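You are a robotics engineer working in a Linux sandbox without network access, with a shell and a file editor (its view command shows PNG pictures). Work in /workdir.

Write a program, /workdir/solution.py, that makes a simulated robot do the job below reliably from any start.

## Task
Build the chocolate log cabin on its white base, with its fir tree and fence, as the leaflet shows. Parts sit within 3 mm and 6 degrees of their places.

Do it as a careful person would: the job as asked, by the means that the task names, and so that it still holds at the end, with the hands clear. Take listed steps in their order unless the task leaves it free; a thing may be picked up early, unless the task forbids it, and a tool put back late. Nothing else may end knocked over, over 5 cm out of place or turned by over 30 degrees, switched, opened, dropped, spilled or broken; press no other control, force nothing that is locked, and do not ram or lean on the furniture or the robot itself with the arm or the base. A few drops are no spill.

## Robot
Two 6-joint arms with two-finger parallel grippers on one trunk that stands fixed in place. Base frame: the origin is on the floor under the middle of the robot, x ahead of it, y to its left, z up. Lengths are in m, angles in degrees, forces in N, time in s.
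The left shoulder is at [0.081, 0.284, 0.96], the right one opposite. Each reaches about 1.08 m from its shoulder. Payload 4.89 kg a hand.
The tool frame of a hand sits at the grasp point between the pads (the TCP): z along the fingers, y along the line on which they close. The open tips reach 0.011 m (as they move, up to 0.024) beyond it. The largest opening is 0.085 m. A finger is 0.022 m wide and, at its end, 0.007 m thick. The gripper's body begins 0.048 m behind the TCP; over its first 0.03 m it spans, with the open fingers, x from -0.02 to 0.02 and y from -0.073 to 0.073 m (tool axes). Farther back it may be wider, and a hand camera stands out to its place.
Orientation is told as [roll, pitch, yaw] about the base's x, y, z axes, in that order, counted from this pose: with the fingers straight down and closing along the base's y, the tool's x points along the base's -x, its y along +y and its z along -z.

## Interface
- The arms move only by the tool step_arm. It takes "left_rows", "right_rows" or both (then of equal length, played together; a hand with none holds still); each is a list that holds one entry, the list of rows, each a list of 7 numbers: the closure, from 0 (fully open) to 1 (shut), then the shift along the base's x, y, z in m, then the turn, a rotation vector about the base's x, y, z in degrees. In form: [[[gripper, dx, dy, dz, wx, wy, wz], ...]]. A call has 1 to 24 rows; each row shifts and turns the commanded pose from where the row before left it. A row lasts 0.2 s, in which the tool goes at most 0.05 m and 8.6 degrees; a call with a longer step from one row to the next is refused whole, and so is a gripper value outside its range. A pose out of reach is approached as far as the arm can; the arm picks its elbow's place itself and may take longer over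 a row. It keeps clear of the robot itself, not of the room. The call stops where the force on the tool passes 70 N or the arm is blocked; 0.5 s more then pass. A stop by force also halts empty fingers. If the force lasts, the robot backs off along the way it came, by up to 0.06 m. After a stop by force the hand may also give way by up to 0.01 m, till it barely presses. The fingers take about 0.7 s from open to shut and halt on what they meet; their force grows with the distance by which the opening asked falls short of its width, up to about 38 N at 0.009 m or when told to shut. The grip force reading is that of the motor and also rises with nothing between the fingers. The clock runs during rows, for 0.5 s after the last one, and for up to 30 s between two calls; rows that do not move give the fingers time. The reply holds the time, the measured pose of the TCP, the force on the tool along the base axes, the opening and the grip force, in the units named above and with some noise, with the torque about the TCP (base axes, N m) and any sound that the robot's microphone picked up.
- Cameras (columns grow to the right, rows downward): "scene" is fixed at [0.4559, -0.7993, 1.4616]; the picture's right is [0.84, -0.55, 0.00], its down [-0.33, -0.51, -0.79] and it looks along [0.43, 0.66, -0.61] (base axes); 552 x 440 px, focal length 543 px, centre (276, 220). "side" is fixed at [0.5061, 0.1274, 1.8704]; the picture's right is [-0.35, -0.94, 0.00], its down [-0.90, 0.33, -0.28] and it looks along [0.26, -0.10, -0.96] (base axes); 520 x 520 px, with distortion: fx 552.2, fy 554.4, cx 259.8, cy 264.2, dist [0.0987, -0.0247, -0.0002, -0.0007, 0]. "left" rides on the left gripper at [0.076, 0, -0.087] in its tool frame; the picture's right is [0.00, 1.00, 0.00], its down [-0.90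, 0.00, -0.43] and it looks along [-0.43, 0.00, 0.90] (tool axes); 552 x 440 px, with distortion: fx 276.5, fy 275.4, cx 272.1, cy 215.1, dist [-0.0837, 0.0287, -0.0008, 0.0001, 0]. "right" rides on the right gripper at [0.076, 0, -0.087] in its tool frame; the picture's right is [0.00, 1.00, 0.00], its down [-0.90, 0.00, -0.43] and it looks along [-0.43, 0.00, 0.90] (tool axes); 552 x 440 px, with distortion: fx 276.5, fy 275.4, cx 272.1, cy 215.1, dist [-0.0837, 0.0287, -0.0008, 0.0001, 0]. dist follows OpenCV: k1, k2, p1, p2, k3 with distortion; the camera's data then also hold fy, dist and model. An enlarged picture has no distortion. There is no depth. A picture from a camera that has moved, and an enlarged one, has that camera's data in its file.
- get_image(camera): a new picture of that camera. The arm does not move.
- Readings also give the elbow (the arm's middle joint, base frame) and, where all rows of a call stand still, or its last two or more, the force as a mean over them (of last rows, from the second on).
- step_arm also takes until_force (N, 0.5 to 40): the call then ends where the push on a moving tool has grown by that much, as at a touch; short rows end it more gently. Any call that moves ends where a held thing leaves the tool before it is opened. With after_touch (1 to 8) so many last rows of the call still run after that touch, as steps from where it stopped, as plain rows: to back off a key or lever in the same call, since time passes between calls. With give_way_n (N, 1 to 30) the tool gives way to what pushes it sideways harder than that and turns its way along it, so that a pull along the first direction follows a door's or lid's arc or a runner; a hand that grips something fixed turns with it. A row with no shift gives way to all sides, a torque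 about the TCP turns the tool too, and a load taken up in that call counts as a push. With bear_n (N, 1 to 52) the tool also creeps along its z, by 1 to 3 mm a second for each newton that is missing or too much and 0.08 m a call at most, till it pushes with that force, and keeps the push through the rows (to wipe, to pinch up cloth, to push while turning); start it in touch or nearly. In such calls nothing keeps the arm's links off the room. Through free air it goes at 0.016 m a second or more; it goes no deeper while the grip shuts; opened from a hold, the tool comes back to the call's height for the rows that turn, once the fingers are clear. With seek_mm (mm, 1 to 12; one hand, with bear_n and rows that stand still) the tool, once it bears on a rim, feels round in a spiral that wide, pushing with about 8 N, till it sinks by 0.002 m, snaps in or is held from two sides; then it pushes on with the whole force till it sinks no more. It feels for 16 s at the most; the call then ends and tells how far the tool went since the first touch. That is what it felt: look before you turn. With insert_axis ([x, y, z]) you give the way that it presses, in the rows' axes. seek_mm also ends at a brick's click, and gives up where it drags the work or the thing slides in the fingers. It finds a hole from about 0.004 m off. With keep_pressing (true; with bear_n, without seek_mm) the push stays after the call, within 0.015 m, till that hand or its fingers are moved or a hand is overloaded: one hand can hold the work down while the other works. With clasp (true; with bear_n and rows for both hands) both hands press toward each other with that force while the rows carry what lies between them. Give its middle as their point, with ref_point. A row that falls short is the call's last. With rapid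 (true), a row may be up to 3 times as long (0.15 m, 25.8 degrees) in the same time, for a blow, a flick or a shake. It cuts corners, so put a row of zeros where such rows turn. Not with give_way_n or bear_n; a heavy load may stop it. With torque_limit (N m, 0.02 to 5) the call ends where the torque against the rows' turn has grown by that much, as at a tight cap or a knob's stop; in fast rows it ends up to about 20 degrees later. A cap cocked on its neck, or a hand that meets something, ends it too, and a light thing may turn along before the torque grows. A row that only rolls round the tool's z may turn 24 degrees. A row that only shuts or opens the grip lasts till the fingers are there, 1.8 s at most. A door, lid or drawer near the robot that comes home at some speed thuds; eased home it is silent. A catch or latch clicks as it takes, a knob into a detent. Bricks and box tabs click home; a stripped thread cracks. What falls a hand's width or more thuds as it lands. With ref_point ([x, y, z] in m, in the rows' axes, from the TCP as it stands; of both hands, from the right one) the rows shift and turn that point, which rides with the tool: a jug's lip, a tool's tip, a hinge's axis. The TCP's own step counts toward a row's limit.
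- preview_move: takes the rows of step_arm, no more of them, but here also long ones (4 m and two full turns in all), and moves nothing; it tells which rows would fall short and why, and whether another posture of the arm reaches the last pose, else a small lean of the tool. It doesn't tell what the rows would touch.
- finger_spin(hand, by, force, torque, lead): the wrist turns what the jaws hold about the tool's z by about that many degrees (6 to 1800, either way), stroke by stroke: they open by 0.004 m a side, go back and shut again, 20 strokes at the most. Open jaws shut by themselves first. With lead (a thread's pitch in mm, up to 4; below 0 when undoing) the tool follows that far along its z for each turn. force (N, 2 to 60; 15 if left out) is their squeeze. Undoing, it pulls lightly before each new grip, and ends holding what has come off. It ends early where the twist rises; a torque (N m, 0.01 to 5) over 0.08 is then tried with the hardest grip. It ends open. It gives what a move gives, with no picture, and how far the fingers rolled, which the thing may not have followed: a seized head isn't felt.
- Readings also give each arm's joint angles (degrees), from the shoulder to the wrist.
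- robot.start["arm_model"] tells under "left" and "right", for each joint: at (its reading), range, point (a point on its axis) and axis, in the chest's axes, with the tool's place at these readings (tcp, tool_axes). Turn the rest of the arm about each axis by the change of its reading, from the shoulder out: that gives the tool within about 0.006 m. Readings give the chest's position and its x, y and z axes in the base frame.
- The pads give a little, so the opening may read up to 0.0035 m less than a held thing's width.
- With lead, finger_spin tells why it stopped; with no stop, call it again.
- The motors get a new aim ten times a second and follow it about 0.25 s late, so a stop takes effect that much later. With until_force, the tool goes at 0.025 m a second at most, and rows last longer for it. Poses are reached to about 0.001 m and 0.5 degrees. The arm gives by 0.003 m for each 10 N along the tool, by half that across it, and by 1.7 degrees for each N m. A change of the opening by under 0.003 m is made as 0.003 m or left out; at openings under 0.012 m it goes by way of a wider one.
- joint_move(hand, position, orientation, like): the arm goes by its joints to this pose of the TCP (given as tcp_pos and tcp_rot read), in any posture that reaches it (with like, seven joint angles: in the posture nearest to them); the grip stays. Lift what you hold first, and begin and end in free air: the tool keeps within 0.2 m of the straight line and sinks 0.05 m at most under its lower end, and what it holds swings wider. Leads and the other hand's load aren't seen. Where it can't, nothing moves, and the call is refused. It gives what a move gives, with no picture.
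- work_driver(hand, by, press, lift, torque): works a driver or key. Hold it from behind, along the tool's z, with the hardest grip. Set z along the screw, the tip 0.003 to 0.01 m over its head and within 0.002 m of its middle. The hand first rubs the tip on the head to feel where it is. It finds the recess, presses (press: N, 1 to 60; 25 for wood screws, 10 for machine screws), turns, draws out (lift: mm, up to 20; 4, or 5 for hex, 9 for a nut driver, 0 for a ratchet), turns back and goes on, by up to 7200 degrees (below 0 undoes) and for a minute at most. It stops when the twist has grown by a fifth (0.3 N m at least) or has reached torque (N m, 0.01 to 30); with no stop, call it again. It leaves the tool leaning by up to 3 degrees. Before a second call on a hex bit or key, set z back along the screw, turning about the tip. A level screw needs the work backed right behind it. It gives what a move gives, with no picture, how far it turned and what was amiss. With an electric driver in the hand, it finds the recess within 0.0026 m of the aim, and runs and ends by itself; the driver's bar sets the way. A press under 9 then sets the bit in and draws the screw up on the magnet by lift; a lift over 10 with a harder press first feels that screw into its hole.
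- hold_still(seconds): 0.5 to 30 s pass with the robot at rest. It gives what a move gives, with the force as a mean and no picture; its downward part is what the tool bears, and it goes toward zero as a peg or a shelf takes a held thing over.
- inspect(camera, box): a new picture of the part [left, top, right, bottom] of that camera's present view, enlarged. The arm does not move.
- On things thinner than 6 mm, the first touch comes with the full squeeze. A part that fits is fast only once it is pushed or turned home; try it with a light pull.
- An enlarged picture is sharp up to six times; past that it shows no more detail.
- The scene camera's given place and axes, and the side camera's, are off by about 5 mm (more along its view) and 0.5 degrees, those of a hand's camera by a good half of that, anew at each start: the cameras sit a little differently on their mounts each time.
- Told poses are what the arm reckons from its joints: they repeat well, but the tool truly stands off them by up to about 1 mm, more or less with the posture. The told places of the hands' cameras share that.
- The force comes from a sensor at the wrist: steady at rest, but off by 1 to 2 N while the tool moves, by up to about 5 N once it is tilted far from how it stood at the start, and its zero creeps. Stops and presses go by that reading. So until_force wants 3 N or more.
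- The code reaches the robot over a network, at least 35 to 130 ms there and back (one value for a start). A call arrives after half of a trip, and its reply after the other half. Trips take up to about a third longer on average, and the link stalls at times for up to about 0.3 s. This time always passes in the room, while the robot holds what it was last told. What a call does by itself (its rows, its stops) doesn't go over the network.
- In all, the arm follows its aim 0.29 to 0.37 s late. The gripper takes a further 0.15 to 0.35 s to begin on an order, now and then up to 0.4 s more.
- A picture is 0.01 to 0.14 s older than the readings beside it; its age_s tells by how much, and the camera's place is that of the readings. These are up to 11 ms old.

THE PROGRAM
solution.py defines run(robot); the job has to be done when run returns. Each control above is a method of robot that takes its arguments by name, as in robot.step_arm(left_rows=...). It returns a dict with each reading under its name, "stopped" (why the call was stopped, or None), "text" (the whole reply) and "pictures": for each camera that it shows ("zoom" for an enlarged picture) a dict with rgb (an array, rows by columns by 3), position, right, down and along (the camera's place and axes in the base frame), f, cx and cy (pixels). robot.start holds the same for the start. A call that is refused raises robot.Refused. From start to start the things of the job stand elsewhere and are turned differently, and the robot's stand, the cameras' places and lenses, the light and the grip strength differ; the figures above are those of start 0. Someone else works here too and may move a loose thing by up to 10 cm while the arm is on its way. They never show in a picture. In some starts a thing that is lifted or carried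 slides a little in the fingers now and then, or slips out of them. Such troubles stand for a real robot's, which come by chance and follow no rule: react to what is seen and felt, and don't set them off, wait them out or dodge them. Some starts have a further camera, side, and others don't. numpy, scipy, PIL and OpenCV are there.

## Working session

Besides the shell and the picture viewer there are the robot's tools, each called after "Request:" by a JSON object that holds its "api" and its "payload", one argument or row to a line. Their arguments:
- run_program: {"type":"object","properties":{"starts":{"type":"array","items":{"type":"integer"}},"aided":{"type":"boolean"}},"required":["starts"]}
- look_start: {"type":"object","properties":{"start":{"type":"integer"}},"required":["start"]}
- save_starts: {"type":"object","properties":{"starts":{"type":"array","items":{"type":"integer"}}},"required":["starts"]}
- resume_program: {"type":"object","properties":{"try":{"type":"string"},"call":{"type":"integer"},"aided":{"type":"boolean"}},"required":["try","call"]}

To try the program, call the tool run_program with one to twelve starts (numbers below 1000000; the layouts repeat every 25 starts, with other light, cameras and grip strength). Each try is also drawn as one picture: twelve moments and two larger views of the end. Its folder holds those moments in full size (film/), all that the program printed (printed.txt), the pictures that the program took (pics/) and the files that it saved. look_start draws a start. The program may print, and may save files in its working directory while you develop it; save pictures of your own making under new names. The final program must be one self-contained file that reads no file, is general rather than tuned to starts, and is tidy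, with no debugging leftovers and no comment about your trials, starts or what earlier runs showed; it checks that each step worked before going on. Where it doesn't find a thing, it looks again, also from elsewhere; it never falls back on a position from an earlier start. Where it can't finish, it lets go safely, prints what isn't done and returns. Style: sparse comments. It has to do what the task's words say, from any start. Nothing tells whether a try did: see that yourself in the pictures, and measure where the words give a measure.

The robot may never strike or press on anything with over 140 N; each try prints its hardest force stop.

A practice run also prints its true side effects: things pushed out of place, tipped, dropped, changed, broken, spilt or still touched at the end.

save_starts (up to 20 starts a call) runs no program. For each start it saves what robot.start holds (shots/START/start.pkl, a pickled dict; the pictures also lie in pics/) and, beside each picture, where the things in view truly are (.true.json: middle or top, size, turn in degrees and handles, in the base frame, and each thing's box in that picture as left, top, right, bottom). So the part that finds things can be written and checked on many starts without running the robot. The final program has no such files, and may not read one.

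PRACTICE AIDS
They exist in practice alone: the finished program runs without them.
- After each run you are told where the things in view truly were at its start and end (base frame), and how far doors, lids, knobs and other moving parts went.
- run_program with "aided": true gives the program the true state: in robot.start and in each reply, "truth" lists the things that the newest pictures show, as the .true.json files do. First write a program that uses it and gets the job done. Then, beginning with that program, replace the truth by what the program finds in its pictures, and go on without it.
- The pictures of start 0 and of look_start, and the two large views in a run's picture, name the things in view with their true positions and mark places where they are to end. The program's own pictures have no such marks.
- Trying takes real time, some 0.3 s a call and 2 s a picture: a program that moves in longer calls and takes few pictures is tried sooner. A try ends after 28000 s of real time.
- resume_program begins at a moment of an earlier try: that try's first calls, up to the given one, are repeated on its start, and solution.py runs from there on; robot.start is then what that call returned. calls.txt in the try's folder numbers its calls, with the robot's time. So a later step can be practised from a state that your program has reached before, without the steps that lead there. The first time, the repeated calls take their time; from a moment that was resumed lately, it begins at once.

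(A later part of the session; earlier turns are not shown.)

```bash
cd /workdir && cat src/c_vision.py
```

```text
# ---------------------------------------------------------------- pictures

class View:
    """A picture without distortion and the pose of the camera that took it."""

    def __init__(self, picture, mount=np.eye(4), blockers=()):
        self.rgb = np.asarray(picture["rgb"], np.uint8)
        self.smooth = cv2.GaussianBlur(self.rgb.astype(np.float32), (0, 0), 0.8)
        self.told = camera_pose(picture)
        self.pose = self.told @ mount
        self.focal = np.array([picture["f"], picture.get("fy", picture["f"])])
        self.centre = np.array([picture["cx"], picture["cy"]]) - 0.5
        self.size = np.array(self.rgb.shape[1::-1])
        self.blockers = list(blockers)

    @property
    def eye(self):
        return self.pose[:3, 3]

    def project(self, points):
        q = apply(inv(self.pose), points)
        return q[..., :2] / np.maximum(q[..., 2:], 1e-3) * self.focal + self.centre

    def on_level(self, pixels, z):
        xy = (np.asarray(pixels, float) - self.centre) / self.focal
        rays = np.concatenate([xy, np.ones_like(xy[..., :1])], -1) @ self.pose[:3, :3].T
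        return self.eye + rays * (z - self.eye[2]) / np.minimum(rays[..., 2:], -1e-3)

    def shows(self, points, others=(), margin=3):
        pixels = self.project(points)
        seen = ((pixels > margin) & (pixels < self.size - 1 - margin)).all(1)
        for grow, things in ((0.8 * MM, self.blockers), (-0.3 * MM, others)):
            for shape, T in things:
                if seen.any():
                    back = inv(T)
                    seen[seen] = ~shape.hides(apply(back, self.eye), apply(back, points[seen]), grow)
        return seen

    def colours(self, pixels):
        flat = pixels.reshape(len(pixels), -1, 2).astype(np.float32)
        found = cv2.remap(self.smooth, flat[..., 0], flat[..., 1], cv2.INTER_LINEAR,
                          borderMode=cv2.BORDER_REPLICATE)
        return found.reshape(*pixels.shape[:-1], 3)

    def silhouette(self, shape, T):
        mask = np.zeros(self.rgb.shape[:2], np.uint8)
        for solid in shape.solids:
            pixels = np.clip(self.project(apply(T, solid)), -4000, 4000)
            cv2.fillConvexPoly(mask, cv2.convexHull((pixels * 8).round().astype(np.int32)), 1, shift=3)
        return mask

    def scale(self, point):
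        return self.focal[0] / max(apply(inv(self.pose), point)[2], 0.05)

    def free(self, others=()):
        """The pixels that neither the hand nor one of the other things covers."""
        covered = np.zeros(self.rgb.shape[:2], np.uint8)
        for shape, T in [*self.blockers, *others]:
            covered |= self.silhouette(shape, T)
        return cv2.dilate(covered, np.ones((7, 7))) == 0

    def relative(self):
        """The colours as shares of those of the ground nearby."""
        small = cv2.medianBlur(cv2.resize(self.rgb, None, fx=0.25, fy=0.25, interpolation=cv2.INTER_AREA), 5)
        n = int(0.14 * self.scale(self.on_level(self.size / 2, TABLE + 0.05)) / 4) | 1
        ground = cv2.morphologyEx(small, cv2.MORPH_CLOSE, np.ones((n, n)))
        return (self.smooth + 1) / (cv2.resize(ground, tuple(self.size)) + np.float32(1))

    def gloom(self):
        """Below 0 for the table's own colour, up to 1 in deep shadow, mostly more for chocolate of any colour."""
        least, most = self.relative.min(2), self.relative.max(2)
        return (0.62 - least + 0.5 * (1 - least / most)) / 0.25

    def darkness(self, tinted=False):
        """From 0 to 1; with `tinted`, darkness that is neither reddish nor greenish counts for less."""
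        red, green, _ = np.moveaxis(self.relative, 2, 0)
        return np.clip(self.gloom, 0, 1) * (np.clip(0.4 + 6 * abs(red - green) / (red + green), 0, 1) if tinted else 1)


def camera_pose(picture):
    axes = np.column_stack([picture[k] for k in ("right", "down", "along")])
    return frame(Rotation.from_matrix(axes).as_matrix(), picture["position"])


class Edges:
    """The steps of colour found in a view across the visible edges of a shape."""

    def __init__(self, view, shape, T, reach, others=()):
        self.view = view
        seen = ~shape.hides(apply(inv(T), view.eye), shape.points)
        seen[seen] = view.shows(apply(T, shape.points[seen]), others)
        points, along = shape.points[seen], shape.along[seen]
        pixels = view.project(apply(T, points))
        scale = view.focal[0] / apply(inv(view.pose) @ T, points)[:, 2]
        tangent = view.project(apply(T, points + MM * along)) - pixels
        keep = np.linalg.norm(tangent, axis=1) > 0.2 * MM * scale
        self.points, self.pixels, self.scale = points[keep], pixels[keep], scale[keep]
        self.count = len(self.points)
        if not self.count:
            return
        tangent = unit(tangent[keep])
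        self.normal = tangent[:, ::-1] * [1, -1]
        n = int(np.clip(reach * np.median(self.scale), 3, 70)) + 2
        offsets = np.arange(-n, n + 1)
        line = self.pixels[:, None] + offsets[:, None] * self.normal[:, None]
        profile = np.mean([view.colours(line + k * tangent[:, None]) for k in (-1.5, 0, 1.5)], axis=0)
        slope = np.linalg.norm(profile[:, 2:] - profile[:, :-2], axis=2)
        before, peak, after = slope[:, :-2], slope[:, 1:-1], slope[:, 2:]
        wide = cv2.blur(slope, (9, 1))[:, 1:-1]
        strength = np.where((peak > before) & (peak >= after), np.maximum(peak - 0.7 * wide - 1.0, 0), 0)
        place = offsets[2:-2] + 0.5 * (after - before) / np.maximum(2 * peak - before - after, 1e-3)
        best = np.argsort(-strength, axis=1)[:, :5]
        self.place = np.take_along_axis(place, best, 1)
        strength = np.take_along_axis(strength, best, 1)
        self.strength = strength / (strength + 8)

    def match(self, T, blur):
        """Per sample: the way to its edge in pixels, the trust in that, and the tolerance used."""
        moved = ((self.view.project(apply(T, self.points)) - self.pixels) * self.normal).sum(1)
        miss = self.place - moved[:, None]
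        sigma = np.maximum(blur * self.scale, 0.7)
        like = self.strength * np.exp(-0.5 * np.minimum((miss / sigma[:, None]) ** 2, 60))
        share = like ** 2 / ((like ** 2).sum(1, keepdims=True) + 1e-12)
        return (share * miss).sum(1), like.max(1), sigma

    def jacobian(self, T):
        to_camera = inv(self.view.pose) @ T
        q = apply(to_camera, self.points)
        n = self.normal * self.view.focal / q[:, 2:]
        g = np.column_stack([n, -(n * q[:, :2]).sum(1) / q[:, 2]]) @ to_camera[:3, :3]
        return np.hstack([g, np.cross(self.points, g)])


class Fit:
    """The pose near a guess at which the edges of a shape lie on those of the views.

    `slack` holds the expected errors of the guess (3 in mm, 3 in degrees), in level axes or those of `about`.
    """

    def __init__(self, views, shape, guess, slack, reach=4 * MM, others=(), start=None, about=None):
        seen_from = inv(shift(*guess[:3, 3]) if about is None else about) @ guess
        R, p = seen_from[:3, :3], seen_from[:3, 3]
        root = np.block([[R, np.cross(p, R.T).T], [0 * R, R]]) / (np.array(slack) * UNITS)[:, None]
        prior = root.T @ root
        self.pose = guess if start is None else start
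        self.score, self.count, self.info = 0.0, 0, prior
        while True:
            found = [e for e in (Edges(v, shape, self.pose, reach, others) for v in views) if e.count]
            if not found:
                return
            for blur in reach * np.array([0.5, 0.5, 0.35, 0.25, 0.18]):
                info, pull = prior.copy(), -prior @ twist(inv(guess) @ self.pose)
                for edges in found:
                    miss, trust, sigma = edges.match(self.pose, blur)
                    J = edges.jacobian(self.pose)
                    weighted = J.T * (0.3 * trust / sigma ** 2)
                    info += weighted @ J
                    pull += weighted @ miss
                self.pose = self.pose @ motion(np.linalg.solve(info, pull))
            if reach < 0.7 * MM:
                break
            reach /= 2
        trust = np.concatenate([e.match(self.pose, 0.25 * MM)[1] for e in found])
        self.score, self.count, self.info = trust.mean(), len(trust), info


def best_fit(views, shape, guesses, *limits, **options):
    return max((Fit(views, shape, T, *limits, **options) for T in guesses), key=lambda fit: fit.score * fit.count ** 0.3)


def height_match(view, shape, T):
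    """How well the view bears out those edges of a shape that tell its height."""
    edges = Edges(view, shape, T, 2 * MM)
    if not edges.count:
        return 0.0
    weights = (edges.jacobian(T)[:, :3] @ T[2, :3] / edges.scale) ** 2
    return edges.match(T, 0.5 * MM)[1] @ weights / (weights.sum() + 0.3)


def scattered(T, step):
    return [T @ at(x, y) for x in (0, -step, step) for y in (0, -step, step)]


class Darkness:
    """A grid over the table that tells how dark each spot looks in the views."""

    def __init__(self, views, area, table, known=(), tinted=False, cell=3 * MM):
        self.low, self.cell = np.r_[area[0], table], cell
        self.size = tuple(np.ceil(np.subtract(area[1], area[0]) / cell).astype(int))
        self.sources = [(v, np.dstack([v.darkness(tinted), np.ones_like(v.gloom)]) * v.free(known)[..., None]) for v in views]
        self.layer = functools.cache(self.layer)

    def tally(self, k):
        """For each spot of a layer, the sum of its darkness over the views and the number of views that show it."""
        total = np.zeros((*self.size, 2), np.float32)
        for view, source in self.sources:
            P = (inv(view.pose) @ shift(*self.low + [0, 0, k * self.cell]))[:3]
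            K = np.vstack([np.column_stack([np.diag(view.focal), view.centre]), UP])
            H = K @ np.column_stack([P[:, 1] * self.cell, P[:, 0] * self.cell, P[:, 3]])
            total += cv2.warpPerspective(source, H, total.shape[1::-1], flags=cv2.WARP_INVERSE_MAP | 1)
        return total[..., 0], total[..., 1]

    def layer(self, k):
        dark, shown = self.tally(k)
        return dark / np.maximum(shown, 0.5)

    def blobs(self, z):
        """Numbers the dark patches at a height, each with its surroundings; 0 is bare."""
        dark = ndimage.binary_opening(self.layer(round((z - self.low[2]) / self.cell)) > 0.55, np.ones((2, 2)))
        away, nearest = ndimage.distance_transform_edt(~dark, return_indices=True)
        return np.where(away * self.cell < 0.012, ndimage.label(dark)[0][tuple(nearest)], 0)

    def mean(self, points, cells):
        """The mean darkness of the points, shifted over the table to each of the cells."""
        levels = np.round((points[:, 2] - self.low[2]) / self.cell).astype(int)
        steps = np.round(points / self.cell).astype(int) @ [self.size[1], 1, 0]
        return np.mean([self.layer(k).take(cells + step, mode="clip") for k, step in zip(levels, steps)], axis=0)

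    def matches(self, dark, light, regions, step, count=1, period=360):
        """For each region, the shifts and turns on the table that best put `dark` and `light` points on such spots."""
        cells = np.flatnonzero(regions)
        yaws = np.arange(0, period, step)
        turns = [turn("z", yaw) @ shift(*-dark[0, :2]) for yaw in yaws]
        inside = np.array([self.mean(apply(T, dark), cells) for T in turns])
        scores = inside - 0.6 * np.array([self.mean(apply(T, light), cells) for T in turns])
        for region in range(1, regions.max() + 1):
            here = np.flatnonzero(regions.flat[cells] == region)
            left = scores[:, here]
            for _ in range(count):
                n, k = np.unravel_index(left.argmax(), left.shape)
                if inside[n, here[k]] > 0.6 and left[n, k] > 0.3:
                    yield shift(*self.low[:2] + np.multiply(divmod(cells[here[k]], self.size[1]), self.cell)) @ turns[n]
                left[abs(wrap(yaws - yaws[n], period)) < 35] = -1

    def evidence(self, solids, height=0.17):
        """For each spot above the table: 1 if it is dark for no known reason, below 0 if it is light or taken."""
        dark, shown = np.moveaxis([self.tally(k) for k in range(round(height / self.cell))], 0, -1)
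        field = 0.4 + (2.6 * dark - 2 * shown) / len(self.sources)
        cells = np.argwhere(field > -0.5)
        for shape, T in solids:
            local = apply(inv(T), self.low + cells * self.cell)
            taken = ((local > shape.low) & (local < shape.high)).all(1)
            taken[taken] = shape.distance(local[taken]) < 0
            field[tuple(cells[taken].T)] = -2
        return field

    @staticmethod
    def clumps(field, count):
        """The cells of the largest clumps of evidence."""
        labels = ndimage.label(ndimage.uniform_filter(field, 2) > 0.62, np.ones((3, 3, 3)))[0]
        sizes = np.bincount(labels.ravel())[1:]
        return [np.argwhere(labels == n + 1) for n in np.argsort(-sizes)[:count] if sizes[n] >= 10]

    def tumbled(self, field, seeds, points, count):
        """Poses near the seeds, turned any way, that best put the points on the evidence."""
        rng = np.random.default_rng(0)

        def score(R, p):
            cells = R @ ((points - points.mean(0)) / self.cell).T + p[..., None]
            return ndimage.map_coordinates(field, cells.transpose(1, 0, 2), order=1, cval=-2).mean(1)

        R, p = Rotation.random(12000, 0).as_matrix(), rng.choice(seeds, 12000).astype(float)
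        scores = score(R, p)
        for keep, step in (600, 1), (250, 0.5), (count, 0.2):
            R, p, scores = (column[np.argsort(-scores)[:keep]] for column in (R, p, scores))
            for _ in range(40):
                Q = Rotation.from_rotvec(rng.normal(0, 0.15 * step, p.shape)).as_matrix() @ R
                q = p + rng.normal(0, step, p.shape)
                tried = score(Q, q)
                better = tried > scores
                R[better], p[better], scores[better] = Q[better], q[better], tried[better]
        return [frame(R[n], self.low + p[n] * self.cell) @ shift(*-points.mean(0))
                for n in np.argsort(-scores) if scores[n] > max(0.3, scores.max() - 0.15)]


def surroundings(corners):
    """Points on the ground just around something."""
    ways = np.array([turn("z", yaw)[:3, 0] for yaw in range(10, 360, 20)])
    points = corners[(ways @ corners.T).argmax(1)] + 7 * MM * ways
    points[:, 2] = corners[:, 2].min()
    return np.vstack([share * points + (1 - share) * np.roll(points, 1, axis=0) for share in (0.25, 0.75)])


def contrast(view, shape, T, others=()):
    """How dark the view is inside the shape's outline, and how much of that darkness goes on outside it."""
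    inside, scale = view.silhouette(shape, T), view.scale(T[:3, 3])
    inner = np.r_[view.gloom[(inside > 0) & view.free()], 0]
    away, around = cv2.distanceTransform(1 - inside, cv2.DIST_L2, 3) / scale / MM, view.free(others)
    alike = np.clip(2.5 * view.gloom / max(np.median(inner), 1.5) - 0.7, 0, 1) * around
    worst = cv2.blur(alike * (abs(away - 8) < 2), (round(16 * MM * scale),) * 2).max()
    return np.clip(inner, 0, 1).mean(), np.r_[alike[(abs(away - 4) < 2) & around], 0].mean() + worst
```

```bash
cd /workdir && cat src/d_arm.py src/e_scene.py
```

```text
# ---------------------------------------------------------------- the arms

FULL_OPENING = 85.4
STRETCH, SIDESTEP, WRIST, TOOL, LINK_RADIUS = 0.816, 0.134, 0.1, 0.242, 0.06
ELBOW_ROOM = 0.21
PARKED_ARM = Shape([box((-150, 60), (-90, 90), (-30, 400))], step=25)


def tip_reach(opening):
    """How far the finger tips reach beyond the TCP at an opening (mm)."""
    return np.sqrt(57 ** 2 - (opening / 2 - 5.7) ** 2) - 33


@functools.cache
def gripper_shape(opening):
    a, t = opening / 2, tip_reach(opening)
    knuckle = [(53, -62 - 0.25 * opening), (66 + 0.06 * opening, -67 - 0.25 * opening)]
    finger = [
        box((-11, 11), (a, a + 7), (t - 38, t)),
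        box((-8, 8), (a + 6, a + 13.5), (t - 42, t - 6)),
        bar([(a + 1, t - 38), (a + 13, t - 38), (a + 31, t - 44), (a + 34, t - 58), (a + 1, t - 58)], (-14, 14)),
        bar([(a + 34, t - 49), (a + 20, t - 56)] + knuckle, (-14, 14)),
        bar([(0.8 * a + 2, t - 54), (0.8 * a + 16, t - 54), (7, -84), (21, -84)], (-20, 20)),
    ]
    body = [
        bar(mirrored([(22, -49), (42, -80), (42, -100)]), (-20, 20)),
        bar(mirrored(knuckle + [(40, -100)]), (-14, 14)),
        [(43 * np.cos(k * 45 * DEG), 43 * np.sin(k * 45 * DEG), z) for k in range(8) for z in (-98, -190)],
        box((-57, -30), (-22, 22), (-120, -79)),
    ]
    camera = plate([(60, -92), (90, -77), (101, -101), (71, -115), (36, -127), (36, -115)], 44)
    solids = finger + [np.array(s) * [1, -1, 1] for s in finger] + body
    return Shape(solids + [camera], step=4), Shape(solids, step=50)


def pad_shape(opening):
    """The finger pads as their own camera sees them."""
    a, t = opening / 2, tip_reach(opening) - 0.3
    corner = [(5.5 + 5.5 * np.cos(k), t - 5.5 + 5.5 * np.sin(k)) for k in np.linspace(0, np.pi / 2, 9)]
    outline = mirrored([(11, t - 37)] + corner)
    solids = [[(x, side * y, z) for x, z in outline for y in (a, a + 6.45)] for side in (-1, 1)]
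    x, z = corner[3]
    return Shape(solids, [((x, side * a, z), (x, side * (a + 6.45), z)) for side in (-1, 1)], step=1)


class Kinematics:
    """A posture is: azimuth, reach and height of the forearm's end, wrist pitch, wrist swing, spin."""

    def __init__(self, shoulder, side):
        self.shoulder, self.side = np.array(shoulder), side
        self.home = shift(*self.shoulder + [0.46, 0, 0.09]) @ DOWN
        self.keep_out = Thing(PARKED_ARM, shift(*self.home[:3, 3] * [1, -1, 1]))
        self.leeway = abs(self.shoulder[1]) + ELBOW_ROOM

    def posture(self, T):
        (xx, xy, xz), (yx, yy, yz), (zx, zy, zz) = np.moveaxis(T[..., :3, :3], (-1, -2), (0, 1))
        x, y, z = np.moveaxis(T[..., :3, 3] - TOOL * T[..., :3, 2] - self.shoulder, -1, 0)
        azimuth = np.arctan2(y, x) - np.arcsin(self.side * SIDESTEP / np.maximum(np.hypot(x, y), SIDESTEP))
        c, s = np.cos(azimuth), np.sin(azimuth)
        pitch, swing = np.arctan2(c * zx + s * zy, -zz), np.arcsin(np.clip(c * zy - s * zx, -1, 1))
        level, steep = np.cos(pitch), np.sin(pitch)
        spin = np.arctan2(level * (c * yx + s * yy) + steep * yz, -level * (c * xx + s * xy) - steep * xz)
        return np.array([azimuth, c * x + s * y - WRIST * level, z - WRIST * steep, pitch, swing, spin])

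    def spare_reach(self, T):
        """How much further the arm could stretch at these poses; negative where it can't take them."""
        _, out, up, pitch, swing, spin = self.posture(T)
        fine = (out > 0.28) & (abs(pitch) < 95 * DEG) & (abs(swing) < 66 * DEG)
        spare = np.minimum(STRETCH - np.hypot(out, up), (172 - abs(spin) / DEG) * 2 * MM)
        return np.where(fine, spare, -1)

    def joints(self, q):
        """The TCP's pose, and points along the forearm and the wrist."""
        plane = shift(*self.shoulder) @ turn("z", q[0] / DEG)
        first = np.array([q[1], 0, q[2]])
        second = first + [0, self.side * SIDESTEP, 0]
        wrist = shift(*second) @ turn("y", -q[3] / DEG) @ shift(WRIST)
        tool = wrist @ turn("x", q[4] / DEG) @ DOWN @ turn("z", q[5] / DEG) @ shift(z=TOOL)
        links = [np.linspace(first / 2, first, 9), np.linspace(first, second, 4), np.linspace(second, wrist[:3, 3], 3)]
        return plane @ tool, apply(plane, np.vstack(links))

    def body(self, T, opening):
        """The hand, the wrist and the forearm at a pose, as things to keep clear of."""
        links, cube = self.joints(self.posture(T))[1], np.array(box(*[span(0, 2 * LINK_RADIUS)] * 3))
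        solids = [np.vstack([links[i] + cube, links[j] + cube]) / MM for i, j in ((0, 8), (9, 12), (13, 15))]
        return [Thing(Shape(solids, step=40), np.eye(4)), Thing(gripper_shape(round(opening))[0], T)]

    def between(self, A, B):
        """Poses on the way by the joints from A to B, about a row apart."""
        q, r = self.posture(A), self.posture(B)
        poses = [self.joints(p)[0] for p in np.linspace(q, r, 9)]
        rows = 8 * np.max([np.divide(gap(*pair), (0.043, 7.6)) for pair in itertools.pairwise(poses)])
        return [self.joints(p)[0] for p in np.linspace(q, r, int(rows) + 2)[1:]]

    def drawn_in(self, T):
        """The pose, drawn toward the shoulder as far as the reach demands."""
        inward = unit((self.shoulder - T[:3, 3]) * [1, 1, 0])
        for _ in range(60):
            if np.hypot(*self.posture(T)[1:3]) < STRETCH - 2 * MM:
                break
            T = shift(*inward * 2 * MM) @ T
        return T

    def column(self, T, height):
        """Poses from T up to a height above it, as straight as the reach allows."""
        steps = np.linspace(0, height, int(np.ceil(height / 0.03)) + 1)[1:]
        return [T] + [self.drawn_in(raised(T, step)) for step in steps]


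def row(A, B):
    return np.r_[B[:3, 3] - A[:3, 3], twist(B @ inv(A))[3:] / DEG]


class Arm(Kinematics):
    def __init__(self, robot, name):
        start = robot.start
        shoulder = np.add(start["chest position"], start["arm_model"][name]["point"][0])
        super().__init__(shoulder, 1 if name == "right" else -1)
        self.robot, self.name = robot, name
        self.read(start)
        self.aim, self.closure = self.pose, 0.0
        self.leeway = max(self.leeway, abs(self.joints(self.posture(self.pose))[1][:, 1]).max() + LINK_RADIUS + 0.02)
        self.mount, self.mount_readings = np.eye(4), []
        self.lens = start["pictures"][name]
        self.note_mount(self.lens)
        self.load, self.load_width = None, 0.0

    def read(self, reply):
        R = Rotation.from_euler("xyz", reply[self.name + "_tcp_rot"], degrees=True).as_matrix()
        self.pose = frame(R, reply[self.name + "_tcp_pos"]) @ DOWN
        self.opening = reply[self.name + "_gripper_width"] / MM
        self.force = np.array(reply[self.name + "_ft_force"])
        self.grip_force = reply[self.name + "_grasp_force"]

    def note_mount(self, picture):
        self.mount_readings.append(twist(inv(self.pose) @ camera_pose(picture)))
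        self.told_mount = motion(np.mean(self.mount_readings, axis=0))

    @property
    def camera(self):
        return self.told_mount @ self.mount

    @property
    def hand(self):
        return Thing(gripper_shape(round(self.opening))[1], self.pose)

    @property
    def parked(self):
        return gap(self.aim, self.home)[0] < 0.01

    @property
    def held(self):
        return Thing(self.load.kind, self.pose @ self.load.pose)

    @property
    def sag(self):
        """How far the load could slide down and still hang in the fingers."""
        if not self.load:
            return 0.0
        points = apply(self.load.pose, self.load.kind.outline)
        top = points[abs(points[:, 0]) < 0.012, 2].min(initial=1)
        return float(np.clip((tip_reach(self.load_width) - 10) * MM - top, 0, 0.03))

    def facing(self, T, distance):
        """The pose, fingers down in the axes of T, in which the camera sees T's origin clear of the fingers."""
        return T @ DOWN @ shift(*-apply(self.camera, distance * unit(np.array([0, -0.22, 1]))))

    def step(self, rows, **options):
        rows = [[self.closure, *map(float, numbers)] for numbers in rows]
        reply = self.robot.step_arm(**{self.name + "_rows": [rows]}, **options)
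        self.read(reply)
        return reply["stopped"]

    def open_to(self, opening):
        self.closure = float(np.clip(1 - opening / FULL_OPENING, 0, 1))
        for _ in range(3):
            before = self.opening
            self.step(np.zeros((2, 6)))
            if abs(self.opening - opening) < 1.5 or abs(self.opening - before) < 0.3:
                break

    def pinches(self, width):
        """Whether something of about this width keeps the fingers apart."""
        if abs(self.opening - width) > 3 or self.grip_force < 4:
            self.step(np.zeros((3, 6)))
        return abs(self.opening - width) < 3

    def keeps_hold(self):
        """Whether the load is still between the fingers, which close in on it if it has slid to a thinner place."""
        if not self.pinches(self.load_width):
            if self.opening < self.load_width:
                self.open_to(0)
            self.load_width = self.opening
        return self.opening > 3

    def follow(self, poses, pace=0.045, **options):
        """Moves through the poses by at most `pace` a row; False if that ended early."""
        path = [self.aim]
        for T in poses:
            origin, v = path[-1], twist(inv(path[-1]) @ T)
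            n = int(max(np.linalg.norm(v[:3]) / pace, np.linalg.norm(v[3:]) / min(8 * DEG, 6 * pace))) + 1
            path += [origin @ motion(v * k / n) for k in range(1, n + 1)]
        for first in range(0, len(path) - 1, 24):
            part = path[first:first + 25]
            stopped = self.step([row(A, B) for A, B in itertools.pairwise(part)], **options)
            far, angle = gap(part[-1], self.pose)
            if stopped or far > 4 * MM or angle > 2.5:
                self.aim = self.pose
                return False
            self.aim = part[-1]
            if not options:
                self.aim = self.aim @ motion(0.25 * twist(inv(self.aim) @ self.pose))
        return True

    def settle(self, T, within=0.3 * MM):
        """Goes to a pose and corrects for the friction in the joints."""
        if np.dot(gap(T, self.aim), (1 / MM, 1)) > 2:
            self.follow([T], pace=0.005, until_force=6)
        for _ in range(3):
            far, angle = gap(T, self.pose)
            if max(far, angle * MM) < within or far > 4 * MM or angle > 3:
                break
            self.step([0.8 * row(self.pose, T)])
        self.aim = self.pose
        return gap(T, self.pose)[0] < 1.5 * MM

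    def picture(self, points, bare=False):
        """An enlarged view of the points from where the hand is; unless `bare`, the load counts as in the way."""
        q = apply(inv(self.pose @ self.camera), points)
        pixels = q[:, :2] / np.maximum(q[:, 2:], 0.02) * self.lens["f"] + [self.lens["cx"], self.lens["cy"]]
        size = np.array(self.lens["rgb"].shape[1::-1])
        low, high = np.clip(pixels.min(0), 0, size), np.clip(pixels.max(0), 0, size)
        half = size / 2 * np.clip(((high - low) / size).max(), 0.2, 1)
        middle = np.clip((low + high) / 2, half, size - half)
        window = [int(round(v)) for v in (*(middle - half), *(middle + half))]
        picture = self.robot.inspect(camera=self.name, box=window)["pictures"]["zoom"]
        self.note_mount(picture)
        self.pose = camera_pose(picture) @ inv(self.told_mount)
        return View(picture, self.mount, [self.hand, self.held] if self.load and not bare else [self.hand])

    def calibrate(self, base_views, base, finger_views):
        """Finds how the camera truly sits on the hand. Returns the base's pose, or None if the views disagree."""
        def sighting(view, fit, doubt):
            spread = np.linalg.inv(fit.info) + np.diag((doubt * UNITS) ** 2)
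            return inv(view.pose) @ fit.pose, np.linalg.cholesky(np.linalg.inv(spread)).T

        fits = [(v, best_fit([v], BASE, scattered(base, 8), (8, 8, 8, 1, 1, 3), 8 * MM)) for v in base_views]
        trace("base scores", np.array([f.score for _, f in fits]))
        sightings = [(v.told, None, *sighting(v, fit, np.repeat([0.3, 0.05], 3))) for v, fit in fits if fit.score > 0.4]
        count = len(sightings)
        if count < 4:
            return None
        for view, tool, opening in finger_views:
            fit = Fit([view], pad_shape(opening), tool, (3, 3, 3, 0.4, 0.4, 0.4), 6 * MM)
            trace("finger score", fit.score)
            if fit.score > 0.35:
                sightings.append((view.told, tool, *sighting(view, fit, np.repeat([0.25, 0.4], 3))))

        def misses(x):
            mount, moved = motion(x[:6] * UNITS), base @ motion(x[6:] * UNITS)
            level = np.r_[x[:6] / np.repeat([3, 0.4], 3), moved[2, :2] / (0.03 * DEG), (moved[2, 3] - TABLE) / MM]
            return np.concatenate([weight @ twist(inv(moved if T is None else T) @ told @ mount @ seen)
                                   for told, T, seen, weight in sightings] + [level])

        result = least_squares(misses, np.zeros(12), loss="soft_l1", f_scale=2)
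        trace("calibration", self.name, result.x, "\n", result.fun[:-9].reshape(-1, 6))
        if abs(result.fun[:6 * count]).max() > 7:
            return None
        self.mount = motion(result.x[:6] * UNITS)
        return base @ motion(result.x[6:] * UNITS)


# ---------------------------------------------------------------- what is on the table

WORK_AREA = (0.52, -0.85), (1.25, 0.8)
TOLERANCE = 3 * MM, 6
LYING, SEATED, TUMBLED = (6, 6, 0.7, 0.3, 0.3, 6), (2, 2, 1.5, 2, 2, 2), (6, 6, 6, 10, 10, 10)


@dataclasses.dataclass(eq=False)
class Thing:
    kind: Shape
    pose: np.ndarray
    doubtful: bool = False

    def __iter__(self):
        return iter((self.kind, self.pose))

    @property
    def middle(self):
        return apply(self.pose, self.kind.middle)

    @property
    def bottom(self):
        return apply(self.pose, self.kind.corners)[:, 2].min()

    def bounds(self, margin):
        return apply(self.pose, box(*zip(self.kind.low - margin, self.kind.high + margin)))

    def clearance(self, others, limit):
        """The distance to the nearest of the others, up to a limit; negative if one overlaps."""
        middle = self.middle
        for other in others:
            if limit > -4 * MM and np.linalg.norm(other.middle - middle) < self.kind.radius + other.kind.radius + limit:
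                between = inv(other.pose) @ self.pose
                limit = other.kind.nearest(apply(between, self.kind.outline), limit)
                limit = self.kind.nearest(apply(inv(between), other.kind.outline), limit)
        return limit


def dots(x, y, z):
    return np.array(box(x, y, [z]), float) * MM


def dotted_rim(x, y, z):
    return np.vstack([dots(np.linspace(-x, x, 12), (-y, y), z), dots((-x, x), np.linspace(-y, y, 8), z)])


def fixture_probes(shape):
    """Points of the base, the filled rack or the leaflet that look dark, and points that look light."""
    if shape is BASE:
        sills = dots((13, -77), (16, -28, -14, 2, 30, 46, 60), 32)
        return np.vstack([sills, dotted_rim(124, 84, 6)]), np.vstack([dotted_rim(106, 68, SLAB), dotted_rim(140, 100, 0)])
    if shape is RACK:
        return (np.vstack([apply(T, kind.dark_points[::3]) for kind, T in IN_RACK.items()]),
                np.vstack([surroundings(apply(T, kind.corners))[::2] for kind, T in IN_RACK.items()]))
    drawings = dots((35, 50, 123, 138), (-162, -180, -144, -81, 0, 81, 162), 2)
    paper = [dots((-40, -15, 10, 90), np.linspace(-200, 200, 10), 2), dots((45, 133), np.linspace(-283, 283, 8), 2)]
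    return apply(turn("y", -60), drawings), apply(turn("y", -60), np.vstack(paper))


class Scene:
    def __init__(self):
        self.table = TABLE
        self.fixtures, self.loose, self.built = {}, [], {}
        self.ground = np.zeros((0, 2))

    @property
    def base(self):
        return self.fixtures[BASE]

    def place(self, step):
        return self.base.pose @ STEPS[step][1]

    def steps_left(self):
        return [step for step in range(len(STEPS)) if step not in self.built]

    def things(self, *but):
        return [t for t in (*reversed(self.built.values()), *self.loose, *self.fixtures.values()) if t not in but]

    def dark_things(self, *but):
        return [Thing(TRIM, t.pose) if t.kind is BASE else t for t in self.things(*but) if t.kind is not RACK]

    def missing(self):
        kit = collections.Counter(kind for kind, _ in STEPS)
        return kit - collections.Counter(t.kind for t in self.things())

    def note_ground(self):
        """Whatever lies between things that stand on the table is table, too."""
        corners = np.vstack([self.ground] + [apply(T, kind.corners)[:, :2] for kind, T in self.things()])
        self.ground = corners[ConvexHull(corners).vertices]

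    def elbow_room(self, arm):
        """How far out to its side an arm may swing: no further than it needs for the things seen there."""
        return (ELBOW_ROOM - arm.side * self.ground[:, 1]).max(initial=arm.leeway)

    def inland(self, points):
        borders = ConvexHull(self.ground).equations
        return -(points[:, :2] @ borders[:, :2].T + borders[:, 2]).max(1)

    def find_fixture(self, shape, views):
        darkness, (dark, light) = Darkness(views, WORK_AREA, self.table), fixture_probes(shape)
        level = shift(z=self.table)
        anywhere = np.minimum(darkness.blobs(self.table + dark[0, 2]), 1)
        matches = darkness.matches(apply(level, dark), apply(level, light), anywhere, 3, 4)
        guesses = [guess for T in matches for guess in scattered(T @ level, 10)]
        if guesses:
            fit = best_fit(views, shape, guesses, LYING, 8 * MM)
            trace("fixture", fit.score, fit.count, twist(fit.pose) / UNITS, len(guesses))
            if fit.score > (0.15 if shape is LEAFLET else 0.25):
                self.put_fixture(shape, fit.pose)

    def put_fixture(self, shape, T):
        fixture = self.fixtures.setdefault(shape, Thing(shape, T))
        fixture.pose = shift(*T[:3, 3]) @ turn("z", heading(T[:, 0]))
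        for step, part in self.built.items():
            part.pose = self.place(step)

    def refit_fixture(self, fixture, views, slack=(1.5, 1.5, 0.4, 0.05, 0.05, 0.5), reach=3 * MM):
        fit = Fit(views, *fixture, slack, reach, self.things(fixture))
        trace("  fixture", fit.score, fit.count, twist(inv(fixture.pose) @ fit.pose) / UNITS)
        found = fit.score > (0.4 if fixture.kind is BASE else 0.3)
        if found:
            self.put_fixture(fixture.kind, fit.pose)
        return found

    def judge(self, views, kind, guess, slack=LYING, reach=6 * MM, but=None):
        """How well the views bear out a part near a guess (0 to 1), and the part as fitted."""
        others, middle = self.things(but), apply(guess, kind.middle)
        others = [t for t in others if np.linalg.norm(t.middle - middle) < t.kind.radius + 0.15]
        worth = [v.shows(apply(guess, kind.dark_points), others).mean() ** 3 * v.scale(middle) for v in views]
        views = [views[k] for k in np.argsort(worth)[::-1][:3] if worth[k] > 0.3 * max(worth)]

        def appraise(T):
            fit = Fit(views, kind, T, slack, reach, others)
            if fit.count < 25:
                return 0.0, Thing(kind, T)
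            alone = [Fit([v], kind, fit.pose, (1.5, 1.5, 1, 0.3, 0.3, 0.5), 2.4 * MM, others) for v in views]
            darks = [np.subtract(*contrast(v, kind, f.pose, self.dark_things(but))) for v, f in zip(views, alone)]
            sharp, dark = np.average([[f.score for f in alone], darks], 1, [f.count + 1 for f in alone])
            return (sharp + dark) / 2, Thing(kind, fit.pose, kind is ROOF)

        merit, part = appraise(guess)
        further = [appraise(part.pose @ shift(x)) for x in (-reach, reach) if merit > 0.3]
        return max([(merit, part), *further], key=lambda entry: entry[0])

    def sits(self, views, step, part):
        """Whether a part is at the place of a step; None where the views can't tell."""
        others, place = self.things(part), self.place(step)
        views = [view for view in views if view.shows(apply(place, part.kind.dark_points), others).mean() > 0.4]
        if not views:
            return None
        near, far = (Fit(views, part.kind, place, slack, reach, others)
                     for slack, reach in ((np.divide(SEATED, 4), 2 * MM), (SEATED, 5 * MM)))
        filled = np.mean([contrast(view, part.kind, near.pose)[0] for view in views])
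        miss = max(np.divide(part.kind.miss(far.pose if far.score > near.score + 0.06 else near.pose, place), TOLERANCE))
        trace("  sits", step, np.array([near.score, far.score, filled, miss]), len(views), near.count, twist(inv(place) @ far.pose) / UNITS)
        if near.score < 0.21 or near.score + filled < 0.85 or miss > 1.1:
            return False
        return near.score > 0.25 and near.score + filled > 0.97 and miss < 0.9 or None

    def find_parts(self, views, area=WORK_AREA, fallen=()):
        """Adds those of the missing parts that the views show; the `fallen` kinds may lie any way."""
        if RACK in self.fixtures:
            self.accept([self.judge(views, kind, self.fixtures[RACK].pose @ T)
                         for kind, T in IN_RACK.items() if self.missing()[kind]], 0.52)
        count = len(self.loose)
        while self.missing():
            found = [self.judge(views, *guess) for guess in self.guesses(views, area, fallen)]
            if not any(self.accept(found, least) for least in (0.62, 0.54, 0.4)):
                break
        for part in self.loose[count:]:
            part.doubtful |= part.kind in fallen
            if self.judge(views, *part, but=part)[0] < 0.5:
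                trace("  dismissed", part.kind.name)
                self.loose.remove(part)

    def guesses(self, views, area, fallen):
        darkness = Darkness(views, area, self.table, self.dark_things())
        blobs = darkness.blobs(self.table + 7 * MM)
        for kind in self.missing():
            for rest in kind.rests if kind in fallen else kind.rests[:1]:
                rest = raised(rest, self.table)
                dark, around = apply(rest, kind.dark_points), surroundings(apply(rest, kind.corners))
                for T in darkness.matches(dark, around, blobs, 6, 2, kind.period(rest)):
                    if Thing(kind, T @ rest).clearance(self.things(), MM) > -4 * MM:
                        yield kind, T @ rest, LYING
        if area is not WORK_AREA and any(kind in fallen for kind in self.missing()):
            tinted = Darkness(views, area, self.table, self.dark_things(), tinted=True)
            field = tinted.evidence(self.things())
            for kind, seeds in itertools.product([kind for kind in self.missing() if kind in fallen], tinted.clumps(field, 3)):
                unlike = []
                for T in tinted.tumbled(field, seeds, kind.dark_points, 120):
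                    if len(unlike) < 14 and all(np.dot(kind.miss(T, other), (3 / MM, 1)) > 25 for other in unlike):
                        unlike.append(T)
                        yield kind, T, TUMBLED

    def accept(self, found, least):
        count = len(self.loose)
        for merit, thing in sorted(found, key=lambda entry: 0.02 * (lean(entry[1].pose) > 10) - entry[0]):
            if merit > least and self.missing()[thing.kind] and thing.clearance(self.dark_things(), MM) > -2.5 * MM:
                self.loose.append(thing)
                trace("found", thing.kind.name, merit, thing.middle / MM, heading(thing.pose[:, 0]), thing.pose[2, :3])
        return self.loose[count:]

    def revise(self, views, area, fallen):
        """Brings what the views show up to date."""
        def showing(thing):
            return [view for view in views if view.shows(apply(thing.pose, thing.kind.corners)).mean() > 0.85]

        for fixture in self.fixtures.values():
            if fixture.kind is not LEAFLET and showing(fixture) and not self.refit_fixture(fixture, views, LYING, 6 * MM):
                self.find_fixture(fixture.kind, views)
        for part in list(filter(showing, self.loose)):
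            if (part.middle[:2] != np.clip(part.middle[:2], *area)).any():
                continue
            merit, seen = self.judge(views, *part, but=part)
            if merit > 0.5:
                part.pose = seen.pose
            elif merit < 0.3 or part.kind.miss(seen.pose, part.pose)[0] > 3 * MM:
                trace("  gone", part.kind.name, merit, part.middle / MM)
                self.loose.remove(part)
        for step in self.steps_left()[:1]:
            part = Thing(STEPS[step][0], self.place(step))
            if self.missing()[part.kind] and len(showing(part)) > 2 and self.sits(showing(part), step, part):
                self.built[step] = part
        if RACK not in self.fixtures:
            self.find_fixture(RACK, views)
        self.find_parts(views, area, fallen)
        for step, part in sorted(self.built.items(), reverse=True):
            if area is WORK_AREA or self.missing():
                break
            if not self.pinned(step) and len(showing(part)) > 2 and self.sits(showing(part), step, part) is False:
                fallen.add(self.built.pop(step).kind)
                self.accept([self.judge(views, *part, TUMBLED)], 0.5)
                self.find_parts(views, area, fallen)
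        self.note_ground()

    def pinned(self, step):
        """Whether a later part lies on the part of this step."""
        kind, T = self.built[step]
        later = [part for other, part in self.built.items() if other > step]
        return kind is not ROOF and Thing(kind, raised(T, 4 * MM)).clearance(later, MM) < -MM

    def room(self, arm, T, opening, limit, but=None, also=()):
        """The distance of the hand and its forearm from the table and the things on it, up to a limit."""
        hand, others = Thing(gripper_shape(round(opening))[0], T), [*also, *self.things(but), arm.keep_out]
        limit = hand.clearance(others, min(limit, apply(T, hand.kind.corners)[:, 2].min() - self.table + 3 * MM))
        if limit > 0:
            links = arm.joints(arm.posture(T))[1]
            limit = min(limit, links[:, 2].min() - self.table - LINK_RADIUS,
                        self.elbow_room(arm) + (arm.side * links[:, 1]).min() - LINK_RADIUS)
            for kind, pose in others:
                limit = kind.nearest(apply(inv(pose), links), limit + LINK_RADIUS) - LINK_RADIUS
        return limit

    def roomy(self, arm, T, also=()):
        return arm.spare_reach(T) > 0.01 and self.room(arm, T, FULL_OPENING, 0.03, also=also) > 0.025

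    def route(self, arm, goal, also, margin, sag=0.0):
        """A way to the goal that passes just high enough over everything, even if the load slides down by `sag`."""
        def clear(T):
            loads = [Thing(arm.load.kind, raised(T @ arm.load.pose, -down)) for down in {0, sag} if arm.load]
            return (all(t.clearance(self.things(), min(margin, t.bottom - self.table)) > 0.9 * margin for t in loads)
                    and self.room(arm, T, arm.opening, margin, also=also) > 0.9 * margin)

        for level in min(arm.aim[2, 3], goal[2, 3]) + np.arange(0, 0.26, 0.02):
            up, down = (arm.column(T, max(level - T[2, 3], 0)) for T in (arm.aim, goal))
            across = arm.between(up[-1], down[-1])
            if all(map(clear, up[-1:] + across)):
                return up[1:] + up[1:][-1:] + across + down[1:][-1:] + down[-2::-1]
        return None

    def viewpoints(self, arm, point, distance, count):
        """Up to `count` unlike poses in which the hand's camera looks down on a point."""
        toward = shift(*point) @ turn("z", heading(point - arm.shoulder))
        poses = [arm.facing(toward @ turn("y", -tilt) @ turn("x", aside) @ turn("z", yaw), distance)
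                 for tilt in (0, 15, 30, 45) for aside in (0, -20, 20) for yaw in (0, -40, 40, -80, 80, -120, 120)]
        poses = [T for T in poses if T[2, 3] > self.table + 0.11 and self.roomy(arm, T)]
        chosen = poses[:1]
        while len(chosen) < min(count, len(poses)):
            chosen.append(max(poses, key=lambda T: min(np.dot(gap(T, C), (400, 1)) for C in chosen)))
        return sorted(chosen, key=lambda T: arm.posture(T)[5] * -np.sign(arm.posture(arm.aim)[5]))
```

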